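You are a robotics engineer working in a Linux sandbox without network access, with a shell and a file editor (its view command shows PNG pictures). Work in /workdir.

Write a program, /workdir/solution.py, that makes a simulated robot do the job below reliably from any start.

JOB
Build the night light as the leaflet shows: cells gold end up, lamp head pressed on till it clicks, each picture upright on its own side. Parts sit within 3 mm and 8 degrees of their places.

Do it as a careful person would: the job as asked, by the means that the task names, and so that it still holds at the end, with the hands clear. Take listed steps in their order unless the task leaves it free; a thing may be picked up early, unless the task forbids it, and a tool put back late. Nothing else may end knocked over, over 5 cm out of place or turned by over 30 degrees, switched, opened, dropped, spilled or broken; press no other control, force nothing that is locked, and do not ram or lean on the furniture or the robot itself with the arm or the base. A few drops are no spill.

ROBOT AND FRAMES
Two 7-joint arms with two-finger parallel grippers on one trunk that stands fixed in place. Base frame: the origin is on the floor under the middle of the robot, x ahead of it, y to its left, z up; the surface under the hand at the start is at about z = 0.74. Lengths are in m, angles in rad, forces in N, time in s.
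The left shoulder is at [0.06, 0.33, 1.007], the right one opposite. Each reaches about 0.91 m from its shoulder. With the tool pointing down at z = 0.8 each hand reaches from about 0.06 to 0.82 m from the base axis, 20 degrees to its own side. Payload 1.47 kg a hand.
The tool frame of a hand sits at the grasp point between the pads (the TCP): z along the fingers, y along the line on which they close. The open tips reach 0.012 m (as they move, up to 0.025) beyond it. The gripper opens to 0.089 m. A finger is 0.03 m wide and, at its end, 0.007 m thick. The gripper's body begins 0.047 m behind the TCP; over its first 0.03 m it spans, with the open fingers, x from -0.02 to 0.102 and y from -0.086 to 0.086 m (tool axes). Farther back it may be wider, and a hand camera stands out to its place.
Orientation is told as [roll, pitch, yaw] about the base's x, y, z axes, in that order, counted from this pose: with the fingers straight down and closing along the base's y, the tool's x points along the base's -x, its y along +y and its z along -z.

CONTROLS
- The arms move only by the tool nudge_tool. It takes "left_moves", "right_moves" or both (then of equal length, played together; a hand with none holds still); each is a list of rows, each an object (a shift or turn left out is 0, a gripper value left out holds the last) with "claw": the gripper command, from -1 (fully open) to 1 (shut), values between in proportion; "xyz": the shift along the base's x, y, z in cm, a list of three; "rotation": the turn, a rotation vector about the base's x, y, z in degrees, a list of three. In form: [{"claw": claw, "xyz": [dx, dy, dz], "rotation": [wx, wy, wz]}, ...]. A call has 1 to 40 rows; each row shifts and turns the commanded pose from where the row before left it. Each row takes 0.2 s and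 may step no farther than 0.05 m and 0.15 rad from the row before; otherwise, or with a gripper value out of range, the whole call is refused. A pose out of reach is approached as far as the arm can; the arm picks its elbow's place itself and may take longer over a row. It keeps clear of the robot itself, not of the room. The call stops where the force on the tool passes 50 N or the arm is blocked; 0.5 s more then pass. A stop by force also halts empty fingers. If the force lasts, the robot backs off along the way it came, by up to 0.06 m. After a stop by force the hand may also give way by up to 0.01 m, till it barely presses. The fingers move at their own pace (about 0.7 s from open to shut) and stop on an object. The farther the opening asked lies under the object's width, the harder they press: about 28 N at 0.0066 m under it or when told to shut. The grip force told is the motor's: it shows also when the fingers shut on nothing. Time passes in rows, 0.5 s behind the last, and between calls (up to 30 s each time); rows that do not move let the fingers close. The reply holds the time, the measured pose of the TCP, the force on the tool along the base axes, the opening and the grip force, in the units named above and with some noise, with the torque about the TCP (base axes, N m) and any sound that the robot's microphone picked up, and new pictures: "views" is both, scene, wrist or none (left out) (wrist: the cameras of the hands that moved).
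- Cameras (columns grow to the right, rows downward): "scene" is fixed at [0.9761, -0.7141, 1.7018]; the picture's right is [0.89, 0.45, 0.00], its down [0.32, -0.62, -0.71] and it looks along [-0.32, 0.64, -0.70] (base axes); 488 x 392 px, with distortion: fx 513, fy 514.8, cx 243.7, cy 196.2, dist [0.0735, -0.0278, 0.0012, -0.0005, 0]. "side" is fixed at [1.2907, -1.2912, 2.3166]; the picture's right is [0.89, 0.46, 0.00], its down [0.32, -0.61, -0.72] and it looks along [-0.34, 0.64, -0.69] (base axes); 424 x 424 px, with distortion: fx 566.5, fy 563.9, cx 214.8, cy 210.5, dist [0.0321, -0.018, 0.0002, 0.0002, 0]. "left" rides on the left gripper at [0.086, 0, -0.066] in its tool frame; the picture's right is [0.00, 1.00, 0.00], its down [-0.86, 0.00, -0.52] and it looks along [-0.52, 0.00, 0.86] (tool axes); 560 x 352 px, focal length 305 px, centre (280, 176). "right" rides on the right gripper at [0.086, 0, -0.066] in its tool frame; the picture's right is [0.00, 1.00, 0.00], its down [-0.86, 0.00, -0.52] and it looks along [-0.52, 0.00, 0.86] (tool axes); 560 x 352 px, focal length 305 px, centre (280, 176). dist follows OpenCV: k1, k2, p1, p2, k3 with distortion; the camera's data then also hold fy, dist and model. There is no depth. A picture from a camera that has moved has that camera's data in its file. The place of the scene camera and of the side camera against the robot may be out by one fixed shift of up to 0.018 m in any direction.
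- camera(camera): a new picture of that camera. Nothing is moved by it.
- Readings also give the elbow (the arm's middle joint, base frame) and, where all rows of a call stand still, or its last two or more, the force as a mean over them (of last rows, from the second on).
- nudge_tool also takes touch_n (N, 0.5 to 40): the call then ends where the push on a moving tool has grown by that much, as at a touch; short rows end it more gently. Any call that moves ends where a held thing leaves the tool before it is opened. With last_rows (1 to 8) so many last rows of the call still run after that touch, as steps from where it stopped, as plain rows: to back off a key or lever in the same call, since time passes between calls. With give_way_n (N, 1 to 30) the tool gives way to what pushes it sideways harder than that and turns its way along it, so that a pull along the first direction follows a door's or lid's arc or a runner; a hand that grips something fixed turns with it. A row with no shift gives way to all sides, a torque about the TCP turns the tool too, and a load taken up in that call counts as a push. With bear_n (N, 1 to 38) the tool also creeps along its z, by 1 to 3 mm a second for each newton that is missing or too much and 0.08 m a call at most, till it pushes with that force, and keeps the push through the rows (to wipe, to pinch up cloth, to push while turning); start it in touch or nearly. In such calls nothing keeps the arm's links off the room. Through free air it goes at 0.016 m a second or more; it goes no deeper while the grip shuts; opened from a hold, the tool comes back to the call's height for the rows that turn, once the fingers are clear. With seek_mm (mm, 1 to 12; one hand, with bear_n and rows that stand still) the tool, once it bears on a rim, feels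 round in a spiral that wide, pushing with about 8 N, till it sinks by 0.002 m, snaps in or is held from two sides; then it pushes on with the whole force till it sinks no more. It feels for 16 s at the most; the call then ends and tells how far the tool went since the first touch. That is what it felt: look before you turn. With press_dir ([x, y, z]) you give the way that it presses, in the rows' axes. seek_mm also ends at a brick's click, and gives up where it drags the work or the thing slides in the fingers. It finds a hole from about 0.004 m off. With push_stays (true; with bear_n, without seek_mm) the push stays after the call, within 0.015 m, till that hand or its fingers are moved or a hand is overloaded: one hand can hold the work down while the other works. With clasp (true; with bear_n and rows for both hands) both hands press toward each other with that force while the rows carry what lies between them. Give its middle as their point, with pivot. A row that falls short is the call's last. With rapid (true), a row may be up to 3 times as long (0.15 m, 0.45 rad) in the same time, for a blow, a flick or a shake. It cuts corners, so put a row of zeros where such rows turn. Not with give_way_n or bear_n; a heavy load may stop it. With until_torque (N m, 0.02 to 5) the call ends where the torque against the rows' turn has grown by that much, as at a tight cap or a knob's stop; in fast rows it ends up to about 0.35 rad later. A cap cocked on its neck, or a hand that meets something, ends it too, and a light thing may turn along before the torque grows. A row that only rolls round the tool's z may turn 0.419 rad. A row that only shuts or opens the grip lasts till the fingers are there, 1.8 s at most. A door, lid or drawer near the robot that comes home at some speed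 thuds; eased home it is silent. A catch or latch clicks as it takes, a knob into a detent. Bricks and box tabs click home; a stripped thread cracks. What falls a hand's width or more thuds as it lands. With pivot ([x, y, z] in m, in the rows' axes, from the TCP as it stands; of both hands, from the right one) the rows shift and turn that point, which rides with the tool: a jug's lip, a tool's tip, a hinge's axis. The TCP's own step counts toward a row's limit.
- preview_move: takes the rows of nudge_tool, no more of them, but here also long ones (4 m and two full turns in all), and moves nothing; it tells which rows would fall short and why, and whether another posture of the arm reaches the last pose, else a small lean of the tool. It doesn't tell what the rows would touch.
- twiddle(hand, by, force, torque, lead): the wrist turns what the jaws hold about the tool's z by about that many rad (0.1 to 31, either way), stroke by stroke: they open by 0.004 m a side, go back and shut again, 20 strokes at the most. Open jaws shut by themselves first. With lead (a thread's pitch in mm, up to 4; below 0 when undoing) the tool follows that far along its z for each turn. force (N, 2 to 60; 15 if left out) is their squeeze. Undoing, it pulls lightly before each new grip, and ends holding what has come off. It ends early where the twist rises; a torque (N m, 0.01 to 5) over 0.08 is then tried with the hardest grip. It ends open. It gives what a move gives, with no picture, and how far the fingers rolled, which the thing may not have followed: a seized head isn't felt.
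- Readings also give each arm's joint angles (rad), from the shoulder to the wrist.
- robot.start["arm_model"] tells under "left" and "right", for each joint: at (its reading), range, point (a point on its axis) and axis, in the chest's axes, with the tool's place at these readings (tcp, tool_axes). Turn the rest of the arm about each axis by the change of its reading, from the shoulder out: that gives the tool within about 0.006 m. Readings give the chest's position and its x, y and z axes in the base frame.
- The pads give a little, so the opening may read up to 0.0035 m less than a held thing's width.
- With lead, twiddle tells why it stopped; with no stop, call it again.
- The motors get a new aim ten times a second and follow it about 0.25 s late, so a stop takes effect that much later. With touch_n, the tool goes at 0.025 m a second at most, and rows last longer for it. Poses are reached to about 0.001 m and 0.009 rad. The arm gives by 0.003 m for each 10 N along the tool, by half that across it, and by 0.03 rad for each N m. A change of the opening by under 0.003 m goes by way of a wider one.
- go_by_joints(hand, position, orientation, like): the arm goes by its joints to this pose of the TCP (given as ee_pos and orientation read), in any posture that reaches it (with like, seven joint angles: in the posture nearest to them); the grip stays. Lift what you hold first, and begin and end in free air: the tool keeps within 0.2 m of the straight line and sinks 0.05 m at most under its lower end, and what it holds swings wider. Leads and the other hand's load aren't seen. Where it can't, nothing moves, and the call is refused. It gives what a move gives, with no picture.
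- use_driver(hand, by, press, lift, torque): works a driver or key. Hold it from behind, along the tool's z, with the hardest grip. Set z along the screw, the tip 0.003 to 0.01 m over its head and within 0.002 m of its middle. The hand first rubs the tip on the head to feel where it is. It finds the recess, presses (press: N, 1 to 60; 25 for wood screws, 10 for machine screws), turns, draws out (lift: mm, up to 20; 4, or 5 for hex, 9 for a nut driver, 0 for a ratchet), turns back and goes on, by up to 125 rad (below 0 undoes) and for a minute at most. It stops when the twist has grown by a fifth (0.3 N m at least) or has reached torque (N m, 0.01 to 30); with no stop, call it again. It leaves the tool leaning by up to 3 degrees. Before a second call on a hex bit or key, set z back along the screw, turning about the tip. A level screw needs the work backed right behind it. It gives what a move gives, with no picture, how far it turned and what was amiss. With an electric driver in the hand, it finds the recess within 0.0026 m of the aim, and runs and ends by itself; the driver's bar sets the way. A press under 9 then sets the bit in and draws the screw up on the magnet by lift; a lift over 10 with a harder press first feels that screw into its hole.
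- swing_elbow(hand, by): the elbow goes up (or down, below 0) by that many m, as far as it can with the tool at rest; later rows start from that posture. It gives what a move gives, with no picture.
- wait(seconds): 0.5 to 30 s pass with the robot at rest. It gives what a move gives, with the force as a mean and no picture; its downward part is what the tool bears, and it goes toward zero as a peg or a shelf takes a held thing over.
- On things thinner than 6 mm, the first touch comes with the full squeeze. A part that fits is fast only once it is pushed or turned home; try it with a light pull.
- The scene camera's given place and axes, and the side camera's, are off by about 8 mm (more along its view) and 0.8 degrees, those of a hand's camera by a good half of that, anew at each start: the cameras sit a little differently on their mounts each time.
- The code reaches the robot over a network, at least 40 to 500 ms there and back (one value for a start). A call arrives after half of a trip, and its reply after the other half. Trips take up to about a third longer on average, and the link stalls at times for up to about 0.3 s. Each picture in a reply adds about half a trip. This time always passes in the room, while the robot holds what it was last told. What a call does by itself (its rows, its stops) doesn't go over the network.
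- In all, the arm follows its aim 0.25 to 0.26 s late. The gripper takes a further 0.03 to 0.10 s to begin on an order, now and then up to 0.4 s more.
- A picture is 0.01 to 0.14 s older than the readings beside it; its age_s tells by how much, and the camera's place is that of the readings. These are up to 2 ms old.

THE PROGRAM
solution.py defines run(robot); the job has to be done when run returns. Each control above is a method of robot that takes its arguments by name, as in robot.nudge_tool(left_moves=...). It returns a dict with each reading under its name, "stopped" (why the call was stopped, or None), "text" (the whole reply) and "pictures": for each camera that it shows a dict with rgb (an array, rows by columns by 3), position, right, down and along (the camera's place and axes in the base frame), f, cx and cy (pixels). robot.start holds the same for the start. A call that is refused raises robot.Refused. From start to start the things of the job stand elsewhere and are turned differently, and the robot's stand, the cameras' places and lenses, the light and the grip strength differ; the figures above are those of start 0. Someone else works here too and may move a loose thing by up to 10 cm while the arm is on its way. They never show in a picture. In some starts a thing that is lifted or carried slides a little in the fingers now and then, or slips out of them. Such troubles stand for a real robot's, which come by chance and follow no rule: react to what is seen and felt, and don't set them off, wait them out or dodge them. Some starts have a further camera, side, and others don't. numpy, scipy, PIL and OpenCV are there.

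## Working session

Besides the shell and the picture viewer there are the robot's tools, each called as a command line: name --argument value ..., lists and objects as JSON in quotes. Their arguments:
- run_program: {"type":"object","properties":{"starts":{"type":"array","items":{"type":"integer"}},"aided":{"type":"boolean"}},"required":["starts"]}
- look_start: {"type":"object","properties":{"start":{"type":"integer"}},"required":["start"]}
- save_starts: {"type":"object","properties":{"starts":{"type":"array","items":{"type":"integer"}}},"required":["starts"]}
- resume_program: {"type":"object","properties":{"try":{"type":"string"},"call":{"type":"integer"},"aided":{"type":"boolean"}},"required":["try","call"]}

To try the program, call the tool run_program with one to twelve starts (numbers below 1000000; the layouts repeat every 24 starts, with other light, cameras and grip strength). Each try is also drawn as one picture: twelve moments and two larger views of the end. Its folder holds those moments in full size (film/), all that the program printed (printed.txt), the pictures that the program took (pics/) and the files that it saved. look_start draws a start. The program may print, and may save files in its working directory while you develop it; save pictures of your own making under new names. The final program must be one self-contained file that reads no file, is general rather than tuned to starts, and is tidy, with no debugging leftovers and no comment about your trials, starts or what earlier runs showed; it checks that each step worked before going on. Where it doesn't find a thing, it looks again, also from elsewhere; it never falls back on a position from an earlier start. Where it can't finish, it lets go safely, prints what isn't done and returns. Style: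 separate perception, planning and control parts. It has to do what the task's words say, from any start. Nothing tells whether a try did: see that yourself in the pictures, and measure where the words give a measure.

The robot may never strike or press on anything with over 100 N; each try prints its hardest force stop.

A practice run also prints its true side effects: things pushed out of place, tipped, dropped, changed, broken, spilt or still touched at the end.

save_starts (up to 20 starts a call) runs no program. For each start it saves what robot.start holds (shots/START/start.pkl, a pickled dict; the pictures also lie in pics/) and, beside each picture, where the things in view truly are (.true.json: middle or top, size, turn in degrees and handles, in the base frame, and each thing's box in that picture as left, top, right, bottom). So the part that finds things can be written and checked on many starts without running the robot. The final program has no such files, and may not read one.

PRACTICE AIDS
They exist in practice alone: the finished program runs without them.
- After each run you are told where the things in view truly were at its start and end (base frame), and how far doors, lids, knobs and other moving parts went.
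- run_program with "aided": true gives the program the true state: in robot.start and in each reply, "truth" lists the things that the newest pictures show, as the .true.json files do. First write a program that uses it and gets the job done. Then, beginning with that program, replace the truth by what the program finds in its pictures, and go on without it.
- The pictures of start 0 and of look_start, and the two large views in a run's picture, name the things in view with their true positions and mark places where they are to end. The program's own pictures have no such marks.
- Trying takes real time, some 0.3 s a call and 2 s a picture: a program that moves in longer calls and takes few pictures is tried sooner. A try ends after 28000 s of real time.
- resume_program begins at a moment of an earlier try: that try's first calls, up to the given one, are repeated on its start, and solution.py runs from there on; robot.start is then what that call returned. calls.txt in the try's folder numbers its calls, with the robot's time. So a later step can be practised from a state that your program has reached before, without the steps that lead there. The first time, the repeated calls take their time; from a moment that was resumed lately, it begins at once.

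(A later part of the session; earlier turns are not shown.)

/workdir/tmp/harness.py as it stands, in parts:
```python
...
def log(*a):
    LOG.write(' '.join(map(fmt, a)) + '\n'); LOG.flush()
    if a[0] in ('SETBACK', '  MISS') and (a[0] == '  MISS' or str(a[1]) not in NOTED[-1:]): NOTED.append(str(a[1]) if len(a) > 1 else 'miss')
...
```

run_program --starts '[120,121,122,123,124,125,127,128]'

```text
start 120: the program ran to its end; ended at 991 s after 406 calls; force stops 0; side effects: none; picture: runs/016_start120/film.png
truly, at the start (base frame, m): night light base middle [0.587, 0.014, 0.759], turned -21.0 degrees; battery cell middle [0.443, 0.188, 0.77], turned -42.0 degrees; battery cell middle [0.488, 0.148, 0.77], turned -42.0 degrees; grooved post middle [0.48, 0.229, 0.812], turned -42.0 degrees; grooved post middle [0.524, 0.189, 0.812], turned -42.0 degrees; grooved post middle [0.516, 0.27, 0.812], turned -132.0 degrees; grooved post middle [0.561, 0.23, 0.812], turned 48.0 degrees; cat panel middle [0.766, -0.031, 0.8], turned -50.0 degrees; moon panel middle [0.704, -0.082, 0.8], turned -50.0 degrees; cloud panel middle [0.796, -0.005, 0.8], turned -50.0 degrees; star panel middle [0.735, -0.056, 0.8], turned -50.0 degrees; top frame middle [0.363, 0.071, 0.745], turned -65.0 degrees; lantern roof middle [0.633, -0.223, 0.764], turned -111.0 degrees; lamp head middle [0.499, -0.129, 0.771], turned 116.0 degrees; post holder middle [0.502, 0.208, 0.749], turned -42.0 degrees; panel holder middle [0.75, -0.045, 0.755], turned -50.0 degrees
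truly, at the end (base frame, m): night light base middle [0.586, 0.014, 0.759], turned -21.0 degrees; battery cell middle [0.578, 0.02, 0.784], turned 84.0 degrees; battery cell middle [0.595, 0.015, 0.784], turned 99.0 degrees; grooved post middle [0.559, 0.078, 0.813], turned -110.0 degrees; grooved post middle [0.524, -0.014, 0.814], turned -21.0 degrees; grooved post middle [0.647, 0.044, 0.813], turned 158.0 degrees; grooved post middle [0.611, -0.047, 0.813], turned 69.0 degrees; cat panel middle [0.567, -0.031, 0.814], turned -20.0 degrees; moon panel middle [0.591, -0.019, 0.801], turned -102.0 degrees; cloud panel middle [0.604, 0.061, 0.814], turned -21.0 degrees; star panel middle [0.543, 0.034, 0.814], turned -111.0 degrees; top frame middle [0.363, 0.071, 0.745], turned -65.0 degrees; lantern roof middle [0.633, -0.223, 0.764], turned -111.0 degrees; lamp head middle [0.586, 0.017, 0.802], turned 12.0 degrees
Stopped: no grasp reaches both the moon panel and its place
Not fitted: post, post, moon panel, cat panel, top frame, roof
DROP lamp; the lamp slipped out of the fingers; miss; miss; miss; DROP panel; the moon panel slipped out of the fingers; the fingers missed the moon panel; no grasp reaches both the moon panel and its place

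start 121: the program ran to its end; ended at 1000 s after 427 calls; force stops 0; side effects: none; picture: runs/016_start121/film.png
truly, at the start (base frame, m): night light base middle [0.518, 0.052, 0.759], turned -42.0 degrees; battery cell middle [0.422, 0.204, 0.77], turned -38.0 degrees; battery cell middle [0.47, 0.167, 0.77], turned -38.0 degrees; grooved post middle [0.456, 0.247, 0.812], turned -38.0 degrees; grooved post middle [0.504, 0.21, 0.812], turned -38.0 degrees; grooved post middle [0.49, 0.291, 0.812], turned -128.0 degrees; grooved post middle [0.537, 0.254, 0.812], turned 52.0 degrees; cat panel middle [0.69, -0.023, 0.8], turned -24.0 degrees; moon panel middle [0.657, -0.096, 0.8], turned -24.0 degrees; cloud panel middle [0.706, 0.013, 0.8], turned -24.0 degrees; star panel middle [0.673, -0.059, 0.8], turned -24.0 degrees; top frame middle [0.314, 0.127, 0.745], turned -41.0 degrees; lantern roof middle [0.603, -0.202, 0.764], turned -101.0 degrees; lamp head middle [0.385, -0.029, 0.771], turned -163.0 degrees; panel holder middle [0.682, -0.042, 0.755], turned -24.0 degrees; post holder middle [0.48, 0.228, 0.749], turned -38.0 degrees
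truly, at the end (base frame, m): night light base middle [0.519, 0.052, 0.759], turned -42.0 degrees; battery cell middle [0.514, 0.06, 0.784], turned -162.0 degrees; battery cell middle [0.527, 0.048, 0.784], turned 33.0 degrees; grooved post middle [0.516, 0.121, 0.813], turned -132.0 degrees; grooved post middle [0.454, 0.051, 0.813], turned -42.0 degrees; grooved post middle [0.587, 0.058, 0.813], turned 138.0 degrees; grooved post middle [0.523, -0.012, 0.813], turned 48.0 degrees; cat panel middle [0.488, 0.02, 0.814], turned -42.0 degrees; moon panel middle [0.555, 0.023, 0.814], turned 48.0 degrees; cloud panel middle [0.551, 0.089, 0.814], turned -42.0 degrees; star panel middle [0.485, 0.086, 0.814], turned 48.0 degrees; top frame middle [0.52, 0.053, 0.875], turned -42.0 degrees; lantern roof middle [0.52, 0.054, 0.896], turned 137.0 degrees; lamp head middle [0.52, 0.054, 0.802], turned -145.0 degrees; post holder middle [0.48, 0.228, 0.749], turned -38.0 degrees
The night light is built.
DROP panel; the cat panel slipped out of the fingers; the left arm's move was refused: it found no way there; nothing moved; the cat panel slipped out of the fingers; DROP roof; the roof slipped out of the fingers

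start 122: the program ran to its end; ended at 771 s after 391 calls; force stops 0; side effects: none; picture: runs/016_start122/film.png
truly, at the start (base frame, m): night light base middle [0.549, 0.004, 0.759], turned -50.0 degrees; battery cell middle [0.42, 0.184, 0.77], turned -40.0 degrees; battery cell middle [0.466, 0.146, 0.77], turned -40.0 degrees; grooved post middle [0.455, 0.226, 0.812], turned -40.0 degrees; grooved post middle [0.501, 0.188, 0.812], turned -40.0 degrees; grooved post middle [0.49, 0.269, 0.812], turned -130.0 degrees; grooved post middle [0.536, 0.23, 0.812], turned 50.0 degrees; cat panel middle [0.734, -0.026, 0.8], turned -37.0 degrees; moon panel middle [0.686, -0.091, 0.8], turned -37.0 degrees; cloud panel middle [0.758, 0.006, 0.8], turned -37.0 degrees; star panel middle [0.71, -0.059, 0.8], turned -37.0 degrees; top frame middle [0.362, 0.091, 0.745], turned -47.0 degrees; lantern roof middle [0.644, -0.214, 0.764], turned 62.0 degrees; lamp head middle [0.405, -0.037, 0.771], turned -78.0 degrees; post holder middle [0.478, 0.206, 0.749], turned -40.0 degrees
truly, at the end (base frame, m): night light base middle [0.549, 0.004, 0.759], turned -50.0 degrees; battery cell middle [0.557, -0.001, 0.784], turned 40.0 degrees; battery cell middle [0.545, 0.012, 0.784], turned -110.0 degrees; grooved post middle [0.556, 0.072, 0.813], turned -140.0 degrees; grooved post middle [0.484, 0.012, 0.813], turned -50.0 degrees; grooved post middle [0.616, 0.0, 0.813], turned 129.0 degrees; grooved post middle [0.544, -0.06, 0.813], turned 40.0 degrees; cat panel middle [0.514, -0.024, 0.814], turned -50.0 degrees; moon panel middle [0.58, -0.03, 0.814], turned 40.0 degrees; cloud panel middle [0.586, 0.037, 0.814], turned -50.0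 degrees; star panel middle [0.52, 0.042, 0.814], turned 40.0 degrees; top frame middle [0.549, 0.006, 0.875], turned 130.0 degrees; lantern roof middle [0.549, 0.006, 0.896], turned 40.0 degrees; lamp head middle [0.551, 0.006, 0.802], turned -68.0 degrees; post holder middle [0.478, 0.206, 0.749], turned -40.0 degrees
The night light is built.
miss; miss; DROP post; the post slipped out of the fingers; DROP frame; the top frame slipped out of the fingers

start 123: the program ran to its end; ended at 828 s after 349 calls; force stops 0; side effects: none; picture: runs/016_start123/film.png
truly, at the start (base frame, m): night light base middle [0.591, 0.03, 0.759], turned -51.0 degrees; battery cell middle [0.437, 0.138, 0.77], turned -35.0 degrees; battery cell middle [0.486, 0.103, 0.77], turned -35.0 degrees; grooved post middle [0.469, 0.183, 0.812], turned -35.0 degrees; grooved post middle [0.518, 0.148, 0.812], turned -35.0 degrees; grooved post middle [0.501, 0.228, 0.812], turned -125.0 degrees; grooved post middle [0.55, 0.193, 0.812], turned 55.0 degrees; cat panel middle [0.758, -0.023, 0.8], turned -53.0 degrees; moon panel middle [0.694, -0.071, 0.8], turned -53.0 degrees; cloud panel middle [0.79, 0.001, 0.8], turned -53.0 degrees; star panel middle [0.726, -0.047, 0.8], turned -53.0 degrees; top frame middle [0.344, 0.058, 0.745], turned -30.0 degrees; lantern roof middle [0.758, -0.207, 0.764], turned -54.0 degrees; lamp head middle [0.491, -0.11, 0.771], turned 37.0 degrees; post holder middle [0.494, 0.164, 0.749], turned -35.0 degrees; panel holder middle [0.742, -0.036, 0.755], turned -53.0 degrees
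truly, at the end (base frame, m): night light base middle [0.59, 0.031, 0.759], turned -52.0 degrees; battery cell middle [0.587, 0.04, 0.784], turned -172.0 degrees; battery cell middle [0.597, 0.027, 0.784], turned 23.0 degrees; grooved post middle [0.526, 0.043, 0.813], turned -52.0 degrees; grooved post middle [0.583, -0.032, 0.813], turned 38.0 degrees; grooved post middle [0.6, 0.1, 0.813], turned -142.0 degrees; grooved post middle [0.658, 0.025, 0.813], turned 128.0 degrees; cat panel middle [0.555, 0.005, 0.814], turned -52.0 degrees; moon panel middle [0.621, -0.003, 0.814], turned 37.0 degrees; cloud panel middle [0.629, 0.063, 0.814], turned -52.0 degrees; star panel middle [0.563, 0.071, 0.814], turned 38.0 degrees; top frame middle [0.592, 0.032, 0.876], turned -52.0 degrees; lantern roof middle [0.786, -0.208, 0.762], turned 124.0 degrees; lamp head middle [0.592, 0.034, 0.802], turned 45.0 degrees
Stopped: no grasp reaches both the roof and its place
Not fitted: roof
DROP panel; the cloud panel slipped out of the fingers; miss; DROP roof; the roof slipped out of the fingers; the fingers missed the roof; no grasp reaches both the roof and its place

start 124: the program ran to its end; ended at 1334 s after 595 calls; force stops 0; side effects: none; picture: runs/016_start124/film.png
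truly, at the start (base frame, m): night light base middle [0.518, 0.052, 0.759], turned -60.0 degrees; battery cell middle [0.396, 0.188, 0.77], turned -46.0 degrees; battery cell middle [0.437, 0.145, 0.77], turned -46.0 degrees; grooved post middle [0.435, 0.226, 0.812], turned -46.0 degrees; grooved post middle [0.477, 0.183, 0.812], turned -46.0 degrees; grooved post middle [0.475, 0.264, 0.812], turned -136.0 degrees; grooved post middle [0.517, 0.221, 0.812], turned 44.0 degrees; cat panel middle [0.697, -0.011, 0.8], turned -32.0 degrees; moon panel middle [0.654, -0.079, 0.8], turned -32.0 degrees; cloud panel middle [0.718, 0.023, 0.8], turned -32.0 degrees; star panel middle [0.676, -0.045, 0.8], turned -32.0 degrees; top frame middle [0.317, 0.078, 0.745], turned -38.0 degrees; lantern roof middle [0.571, -0.209, 0.764], turned -141.0 degrees; lamp head middle [0.454, -0.074, 0.771], turned -43.0 degrees; post holder middle [0.456, 0.203, 0.749], turned -46.0 degrees; night light leaflet middle [0.73, 0.247, 0.873], turned -45.0 degrees
truly, at the end (base frame, m): night light base middle [0.518, 0.052, 0.759], turned -60.0 degrees; battery cell middle [0.516, 0.061, 0.784], turned 45.0 degrees; battery cell middle [0.524, 0.046, 0.784], turned 15.0 degrees; grooved post middle [0.537, 0.118, 0.813], turned -150.0 degrees; grooved post middle [0.455, 0.071, 0.813], turned -61.0 degrees; grooved post middle [0.584, 0.037, 0.813], turned 120.0 degrees; grooved post middle [0.502, -0.01, 0.813], turned 30.0 degrees; cat panel middle [0.479, 0.031, 0.814], turned -60.0 degrees; moon panel middle [0.544, 0.013, 0.814], turned 30.0 degrees; cloud panel middle [0.56, 0.078, 0.814], turned 121.0 degrees; star panel middle [0.496, 0.094, 0.814], turned 31.0 degrees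; top frame middle [0.52, 0.053, 0.875], turned -60.0 degrees; lantern roof middle [0.52, 0.055, 0.896], turned -150.0 degrees; lamp head middle [0.52, 0.054, 0.802], turned -25.0 degrees; post holder middle [0.456, 0.203, 0.749], turned -46.0 degrees
The night light is built.
miss; miss; DROP panel; the cloud panel slipped out of the fingers; the fingers missed the cloud panel; the panel holder keeps moving; the roof keeps moving; DROP roof; the roof slipped out of the fingers

start 125: the program ran to its end; ended at 936 s after 390 calls; force stops 0; side effects: none; picture: runs/016_start125/film.png
truly, at the start (base frame, m): night light base middle [0.555, 0.063, 0.759], turned -62.0 degrees; battery cell middle [0.422, 0.199, 0.77], turned -43.0 degrees; battery cell middle [0.467, 0.158, 0.77], turned -43.0 degrees; grooved post middle [0.46, 0.239, 0.812], turned -43.0 degrees; grooved post middle [0.504, 0.198, 0.812], turned -43.0 degrees; grooved post middle [0.497, 0.279, 0.812], turned -133.0 degrees; grooved post middle [0.541, 0.239, 0.812], turned 47.0 degrees; cat panel middle [0.733, 0.012, 0.8], turned -46.0 degrees; moon panel middle [0.675, -0.044, 0.8], turned -46.0 degrees; cloud panel middle [0.762, 0.04, 0.8], turned -46.0 degrees; star panel middle [0.704, -0.016, 0.8], turned -46.0 degrees; top frame middle [0.331, 0.097, 0.745], turned -27.0 degrees; lantern roof middle [0.645, -0.163, 0.764], turned -153.0 degrees; lamp head middle [0.409, -0.062, 0.771], turned -22.0 degrees; post holder middle [0.482, 0.217, 0.749], turned -43.0 degrees; panel holder middle [0.718, -0.003, 0.755], turned -46.0 degrees
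truly, at the end (base frame, m): night light base middle [0.555, 0.064, 0.759], turned -62.0 degrees; battery cell middle [0.553, 0.073, 0.784], turned 88.0 degrees; battery cell middle [0.561, 0.059, 0.784], turned 13.0 degrees; grooved post middle [0.577, 0.13, 0.813], turned -151.0 degrees; grooved post middle [0.494, 0.085, 0.813], turned -62.0 degrees; grooved post middle [0.621, 0.046, 0.813], turned 118.0 degrees; grooved post middle [0.538, 0.002, 0.813], turned 28.0 degrees; cat panel middle [0.516, 0.044, 0.814], turned -62.0 degrees; moon panel middle [0.579, 0.025, 0.814], turned 28.0 degrees; cloud panel middle [0.599, 0.088, 0.814], turned -62.0 degrees; star panel middle [0.535, 0.107, 0.814], turned -152.0 degrees; top frame middle [0.557, 0.065, 0.875], turned -62.0 degrees; lantern roof middle [0.558, 0.067, 0.896], turned -152.0 degrees; lamp head middle [0.558, 0.066, 0.802], turned -108.0 degrees; post holder middle [0.482, 0.217, 0.749], turned -43.0 degrees
The night light is built.
DROP lamp; the lamp slipped out of the fingers; DROP panel; the star panel slipped out of the fingers; the top frame slipped out of the fingers; the right arm fell short: stopped (right hand): the held thing left the tool; the commanded pose is now the measured one

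start 127: the program ran to its end; ended at 2223 s after 735 calls; force stops 0; side effects: none; picture: runs/016_start127/film.png
truly, at the start (base frame, m): night light base middle [0.538, -0.01, 0.759], turned -73.0 degrees; battery cell middle [0.588, 0.226, 0.77], turned -101.0 degrees; battery cell middle [0.576, 0.168, 0.77], turned -101.0 degrees; grooved post middle [0.642, 0.215, 0.812], turned -101.0 degrees; grooved post middle [0.63, 0.157, 0.812], turned -101.0 degrees; grooved post middle [0.695, 0.204, 0.812], turned 169.0 degrees; grooved post middle [0.684, 0.146, 0.812], turned -11.0 degrees; cat panel middle [0.639, -0.162, 0.8], turned -88.0 degrees; moon panel middle [0.559, -0.165, 0.8], turned -88.0 degrees; cloud panel middle [0.679, -0.161, 0.8], turned -88.0 degrees; star panel middle [0.599, -0.164, 0.8], turned -88.0 degrees; top frame middle [0.449, 0.192, 0.745], turned -83.0 degrees; lantern roof middle [0.452, -0.192, 0.764], turned -104.0 degrees; lamp head middle [0.399, -0.064, 0.771], turned 124.0 degrees; panel holder middle [0.618, -0.164, 0.755], turned -88.0 degrees; post holder middle [0.635, 0.185, 0.749], turned -101.0 degrees
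truly, at the end (base frame, m): night light base middle [0.537, -0.01, 0.759], turned -74.0 degrees; battery cell middle [0.538, 0.0, 0.784], turned 106.0 degrees; battery cell middle [0.543, -0.017, 0.784], turned 47.0 degrees; grooved post middle [0.482, 0.024, 0.813], turned -74.0 degrees; grooved post middle [0.572, 0.05, 0.813], turned -166.0 degrees; grooved post middle [0.599, -0.04, 0.813], turned 106.0 degrees; grooved post middle [0.508, -0.066, 0.813], turned 16.0 degrees; cat panel middle [0.495, -0.022, 0.814], turned -74.0 degrees; moon panel middle [0.554, -0.053, 0.814], turned -164.0 degrees; cloud panel middle [0.585, 0.004, 0.814], turned -74.0 degrees; star panel middle [0.527, 0.037, 0.814], turned -164.0 degrees; top frame middle [0.539, -0.01, 0.875], turned -74.0 degrees; lantern roof middle [0.54, -0.009, 0.896], turned -74.0 degrees; lamp head middle [0.54, -0.008, 0.802], turned 140.0 degrees
The night light is built.
miss; the post slipped out of the fingers; the left arm fell short: stopped (left hand): the held thing left the tool; the commanded pose is now the measured one; miss; DROP post; the post slipped out of the fingers; DROP frame; the top frame slipped out of the fingers; the top frame keeps moving; the post was not found

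start 128: the program ran to its end; ended at 533 s after 233 calls; force stops 0; side effects: none; picture: runs/016_start128/film.png
truly, at the start (base frame, m): night light base middle [0.599, -0.018, 0.759], turned -26.0 degrees; battery cell middle [0.434, 0.146, 0.77], turned -45.0 degrees; battery cell middle [0.476, 0.104, 0.77], turned -45.0 degrees; grooved post middle [0.473, 0.185, 0.812], turned -45.0 degrees; grooved post middle [0.515, 0.143, 0.812], turned -45.0 degrees; grooved post middle [0.512, 0.224, 0.812], turned -135.0 degrees; grooved post middle [0.554, 0.181, 0.812], turned 45.0 degrees; cat panel middle [0.785, -0.114, 0.8], turned -37.0 degrees; moon panel middle [0.737, -0.178, 0.8], turned -37.0 degrees; cloud panel middle [0.809, -0.082, 0.8], turned -37.0 degrees; star panel middle [0.761, -0.146, 0.8], turned -37.0 degrees; top frame middle [0.396, 0.035, 0.745], turned -41.0 degrees; lantern roof middle [0.66, -0.263, 0.764], turned 83.0 degrees; lamp head middle [0.461, -0.12, 0.771], turned -29.0 degrees; post holder middle [0.494, 0.163, 0.749], turned -45.0 degrees
truly, at the end (base frame, m): night light base middle [0.599, -0.018, 0.759], turned -26.0 degrees; battery cell middle [0.592, -0.012, 0.784], turned -146.0 degrees; battery cell middle [0.608, -0.019, 0.784], turned 110.0 degrees; grooved post middle [0.577, 0.048, 0.813], turned -116.0 degrees; grooved post middle [0.536, -0.037, 0.813], turned -26.0 degrees; grooved post middle [0.662, 0.007, 0.813], turned 154.0 degrees; grooved post middle [0.621, -0.078, 0.813], turned 65.0 degrees; cat panel middle [0.784, -0.115, 0.8], turned -37.0 degrees; moon panel middle [0.737, -0.178, 0.8], turned -37.0 degrees; cloud panel middle [0.744, -0.041, 0.763],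 turned 84.0 degrees; star panel middle [0.557, 0.006, 0.814], turned 64.0 degrees; top frame middle [0.396, 0.035, 0.745], turned -41.0 degrees; lantern roof middle [0.66, -0.263, 0.764], turned 83.0 degrees; lamp head middle [0.6, -0.015, 0.802], turned -9.0 degrees
Stopped: no grasp reaches both the cloud panel and its place
Not fitted: cloud panel, moon panel, cat panel, top frame, roof
DROP post; the post slipped out of the fingers; DROP panel; the cloud panel slipped out of the fingers; no grasp reaches both the cloud panel and its place
```

```bash
cd /workdir && cat > tmp/lg.sh <<'EOF'
#!/bin/bash
# lg.sh RUN FROM_PATTERN N [extra pattern]: the main lines of a log
grep -v "^      #" runs/$1/log.txt | sed -n "/$2/,\$p" | grep -E "^(DROP|SETBACK|examined|settled|==|placed|gripped|search|  MISS|other.* 0\.[0-4]${4:+|$4})" | uniq | head -$3 | cut -c1-140
EOF
chmod +x tmp/lg.sh; echo 121; tmp/lg.sh 016_start121 "^DROP" 22; grep -B3 -A3 "was refused" runs/016_start121/log.txt | cut -c1-170; echo 123;  tmp/lg.sh 016_start123 "^DROP roof" 12; echo 124;  tmp/lg.sh 016_start124 "^DROP" 42; echo 128;  tmp/lg.sh 016_start128 "^DROP cloud" 8
```

```text
121
DROP cat panel 5 9 [ 0.5751 -0.0096  0.9409]
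SETBACK the cat panel slipped out of the fingers
examined cat panel 0.9521 [ 0.5624 -0.0688  0.7608] [ 0.6981 -0.6136  0.3691]
settled None [ 0.5624 -0.0688  0.7608] [ 0.6981 -0.6136  0.3691]
== cat panel right [ 0. 55. 90.] 0.084 None [ 0.4771 -0.0962  0.7409] [-0.4012  0.4099  0.8192]
gripped 0.0838 [-30.94  -0.15  44.42] [-30.59  -0.    43.59]
examined cat panel 0.4336 [ 0.4614 -0.0819  0.7814] [-0.4812  0.4771  0.7354]
examined cat panel 0.8958 [ 0.4504 -0.0693  0.7417] [-0.695   0.719  -0.0037]
settled None [ 0.4504 -0.0693  0.7415] [-0.695  0.719 -0.   ]
== cat panel left [  0. -90.  90.] 0.084 base [ 0.    -0.047  0.02 ] [0. 0. 1.]
gripped 0.0836 [100.42   0.33  13.84] [100.    -0.    11.72]
SETBACK the left arm's move was refused: it found no way there; nothing moved
examined cat panel 0.8575 [ 0.4539 -0.0718  0.7417] [-0.7006  0.7135 -0.0018]
settled None [ 0.4539 -0.0718  0.7415] [-0.7006  0.7136 -0.    ]
== cat panel left [  0. -90.  90.] 0.084 base [ 0.    -0.047  0.02 ] [0. 0. 1.]
gripped 0.0844 [99.11 -1.32 13.49] [100.    -0.    11.72]
SETBACK the cat panel slipped out of the fingers
examined cat panel 0.9295 [ 0.5177 -0.071   0.7419] [-0.9979  0.0639  0.0043]
settled None [ 0.5177 -0.071   0.7415] [-0.998   0.0639  0.    ]
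== cat panel left [  0. -45.  90.] 0.084 base [ 0.    -0.047  0.02 ] [0. 0. 1.]
gripped 0.0838 [55.48  0.07 82.94] [56.48 -0.   82.96]
placed 0.1713 1 1
in hand [ 0.3616 -0.3267 -0.4075] [-0.0564 -0.0267 -0.0956] 1
   shown 69 held
      #284 l 7r [  0.   0. 240.]   -> [ 417.6  -34.8 1029.3] F [-0.3  0.7 -0.9] g 0.0836  t 677.7 
SETBACK the left arm's move was refused: it found no way there; nothing moved
STEP call 284
      #285 l 0r [0 0 0]  go_by_joints e[-0.1  0.3  0.3] q[ 0.78  0.43  0.01  2.07 -0.01  0.64  0.  ] -> [420.4 -37.8 779.5] F [ 0.2 -0.7  0.1] g 0.0836  t 680.5 
      #286 l 1r [0. 0. 0.]  {'views': 'wrist'} -> [420.3 -37.7 779.1] F [ 0.1 -0.2 -0.4] g 0.0836  t 681.5 
123
DROP roof 2 12 [ 0.737  -0.1569  0.9422]
SETBACK the roof slipped out of the fingers
examined roof 0.7818 [ 0.7758 -0.192   0.7782] [-0.403   0.5993  0.6917]
settled None [ 0.7758 -0.192   0.7782] [-0.403   0.5993  0.6917]
other post 0.2139 2
other cloud panel 0.2143 20
== roof right [ 0. -0. 45.] 0.0174 base [0.    0.    0.131] [0. 0. 1.]
SETBACK the fingers missed the roof
examined roof 0.7571 [ 0.7851 -0.2062  0.7616] [ 0.4002 -0.5999 -0.6928]
settled None [ 0.7851 -0.2062  0.7616] [ 0.4002 -0.5999 -0.6928]
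SETBACK no grasp reaches both the roof and its place
124
DROP cloud panel 4 8 [0.6298 0.0503 0.9362]
SETBACK the cloud panel slipped out of the fingers
examined cloud panel 0.7716 [ 0.6799 -0.0305  0.8095] [ 0.846  -0.5332 -0.0056]
settled None [ 0.6799 -0.0305  0.8095] [ 0.846  -0.5332 -0.0056]
== cloud panel left [180.  60. 180.] 0.003 None [ 0.4159 -0.0491  0.8301] [-0.3927  0.4181 -0.8192]
SETBACK the fingers missed the cloud panel
examined cloud panel 0.7716 [ 0.6801 -0.0295  0.8086] [ 0.845  -0.5347 -0.0074]
settled None [ 0.6801 -0.0295  0.8086] [ 0.845  -0.5347 -0.0074]
== cloud panel right [180.  50. 180.] 0.003 None [ 0.4926 -0.1146  0.8301] [-0.5134 -0.2558 -0.8192]
SETBACK the fingers missed the cloud panel
examined cloud panel 0.8087 [ 0.6808 -0.028   0.8066] [ 0.84   -0.5426  0.0005]
settled None [ 0.6808 -0.028   0.8066] [ 0.84   -0.5426  0.0005]
other post 0.359 2
== cloud panel right [180.  50. 180.] 0.003 None [ 0.4926 -0.1146  0.8301] [-0.5134 -0.2558 -0.8192]
SETBACK the fingers missed the cloud panel
examined cloud panel 0.8257 [ 0.6811 -0.0273  0.8065] [ 0.8407 -0.5414 -0.0059]
settled None [ 0.6811 -0.0273  0.8065] [ 0.8407 -0.5414 -0.0059]
== cloud panel right [180.  60. 180.] 0.003 None [ 0.4926 -0.1146  0.8301] [-0.5134 -0.2558 -0.8192]
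SETBACK the fingers missed the cloud panel
examined cloud panel 0.8088 [ 0.6764 -0.0271  0.8114] [ 0.9116 -0.4111 -0.0043]
settled None [ 0.6764 -0.0271  0.8114] [ 0.9116 -0.4111 -0.0043]
== cloud panel right [180.  60. 180.] 0.003 None [ 0.4926 -0.1146  0.8301] [-0.5134 -0.2558 -0.8192]
SETBACK the fingers missed the cloud panel
examined cloud panel 0.6914 [ 0.6773 -0.0264  0.8081] [ 0.962  -0.2728  0.009 ]
settled None [ 0.6773 -0.0264  0.8081] [ 0.962  -0.2728  0.009 ]
other moon panel 0.4919 221
examined moon panel 0.8927 [ 0.6541 -0.0782  0.8004] [0.0171 0.0224 0.9996]
settled None [ 0.6541 -0.0782  0.8004] [0.0171 0.0224 0.9996]
== cloud panel right [-180.  -70.  180.] 0.003 None [ 0.5262 -0.0779  0.7753] [-0.895 -0.446  0.   ]
SETBACK the fingers missed the cloud panel
examined cloud panel 0.762 [ 0.6763 -0.0266  0.8121] [ 0.9632 -0.2689  0.003 ]
settled None [ 0.6763 -0.0266  0.8121] [ 0.9632 -0.2689  0.003 ]
other star panel 0.3249 179
examined star panel 0.8825 [ 0.6736 -0.046   0.8007] [-0.0095 -0.013   0.9999]
settled panel holder [ 0.6746 -0.0452  0.8005] [-0.  0.  1.]
== cloud panel right [ 0. 90.  0.] 0.003 None [ 0.5422 -0.1099  0.7753] [-0.895 -0.446  0.   ]
gripped 0.0026 [-89.72  -0.35  58.83] [-90.     0.    57.97]
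examined cloud panel 0.3314 [ 0.4959 -0.1343  0.7822] [-0.8784 -0.4711  0.0802]
examined moon panel 0.828 [ 0.6544 -0.0783  0.8006] [0.0149 0.0239 0.9996]
settled None [ 0.6544 -0.0783  0.8006] [0.0149 0.0239 0.9996]
examined cloud panel 0.8809 [ 0.4904 -0.1309  0.7415] [-0.8849 -0.4656  0.0089]
settled None [ 0.4904 -0.1309  0.7415] [-0.885  -0.4656  0.    ]
128
DROP cloud panel 4 9 [ 0.7257 -0.0168  0.9621]
SETBACK the cloud panel slipped out of the fingers
examined cloud panel 0.8992 [ 0.7439 -0.0419  0.7639] [ 0.9564 -0.0455  0.2886]
settled None [ 0.7439 -0.0419  0.7639] [ 0.9564 -0.0455  0.2886]
== star panel right [ 0. 12.  0.] 0.003 base [-0.047  0.     0.02 ] [0. 0. 1.]
gripped 0.0029 [-20.1    0.24 105.54] [-19.96   0.   105.87]
placed -0.1472 1 1
SETBACK no grasp reaches both the cloud panel and its place
```

```bash
cd /workdir; ls; ls src tmp; wc -l src/*
```

```text
__pycache__
build.sh
pics
runs
shots
solution.py
src
src_v1
src_v2
start0
tmp
src:
a_head.py
b_kit.py
c_see.py
d_arm.py
e_plan.py
f_hand.py
g_move.py
h_job.py
i_run.py

tmp:
base.py
dev.py
dry.py
exp1.py
exp2.py
fall.py
fit0.py
harness.py
kin.py
lg.sh
m.png
m0.png
m1.png
m4.py
mont.py
o1.txt
o2.txt
pan.pkl
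pl.py
rect.py
replay.py
show.py
stress.py
surv.py
surv_fit.pkl
sv
sv.py
t1.py
t10.py
t11.py
t12.py
t13.py
t14.py
t15.py
t16.py
t17.py
t18.py
t19.py
t2.py
t20.py
t21.py
t22.py
t23.py
t24.py
t3.py
t4.py
t5.py
t6.py
t7.py
t8.py
t9.py
truth.py
x0.pkl
    95 src/a_head.py
   391 src/b_kit.py
   635 src/c_see.py
    80 src/d_arm.py
   232 src/e_plan.py
   155 src/f_hand.py
   213 src/g_move.py
   306 src/h_job.py
    12 src/i_run.py
  2119 total
```

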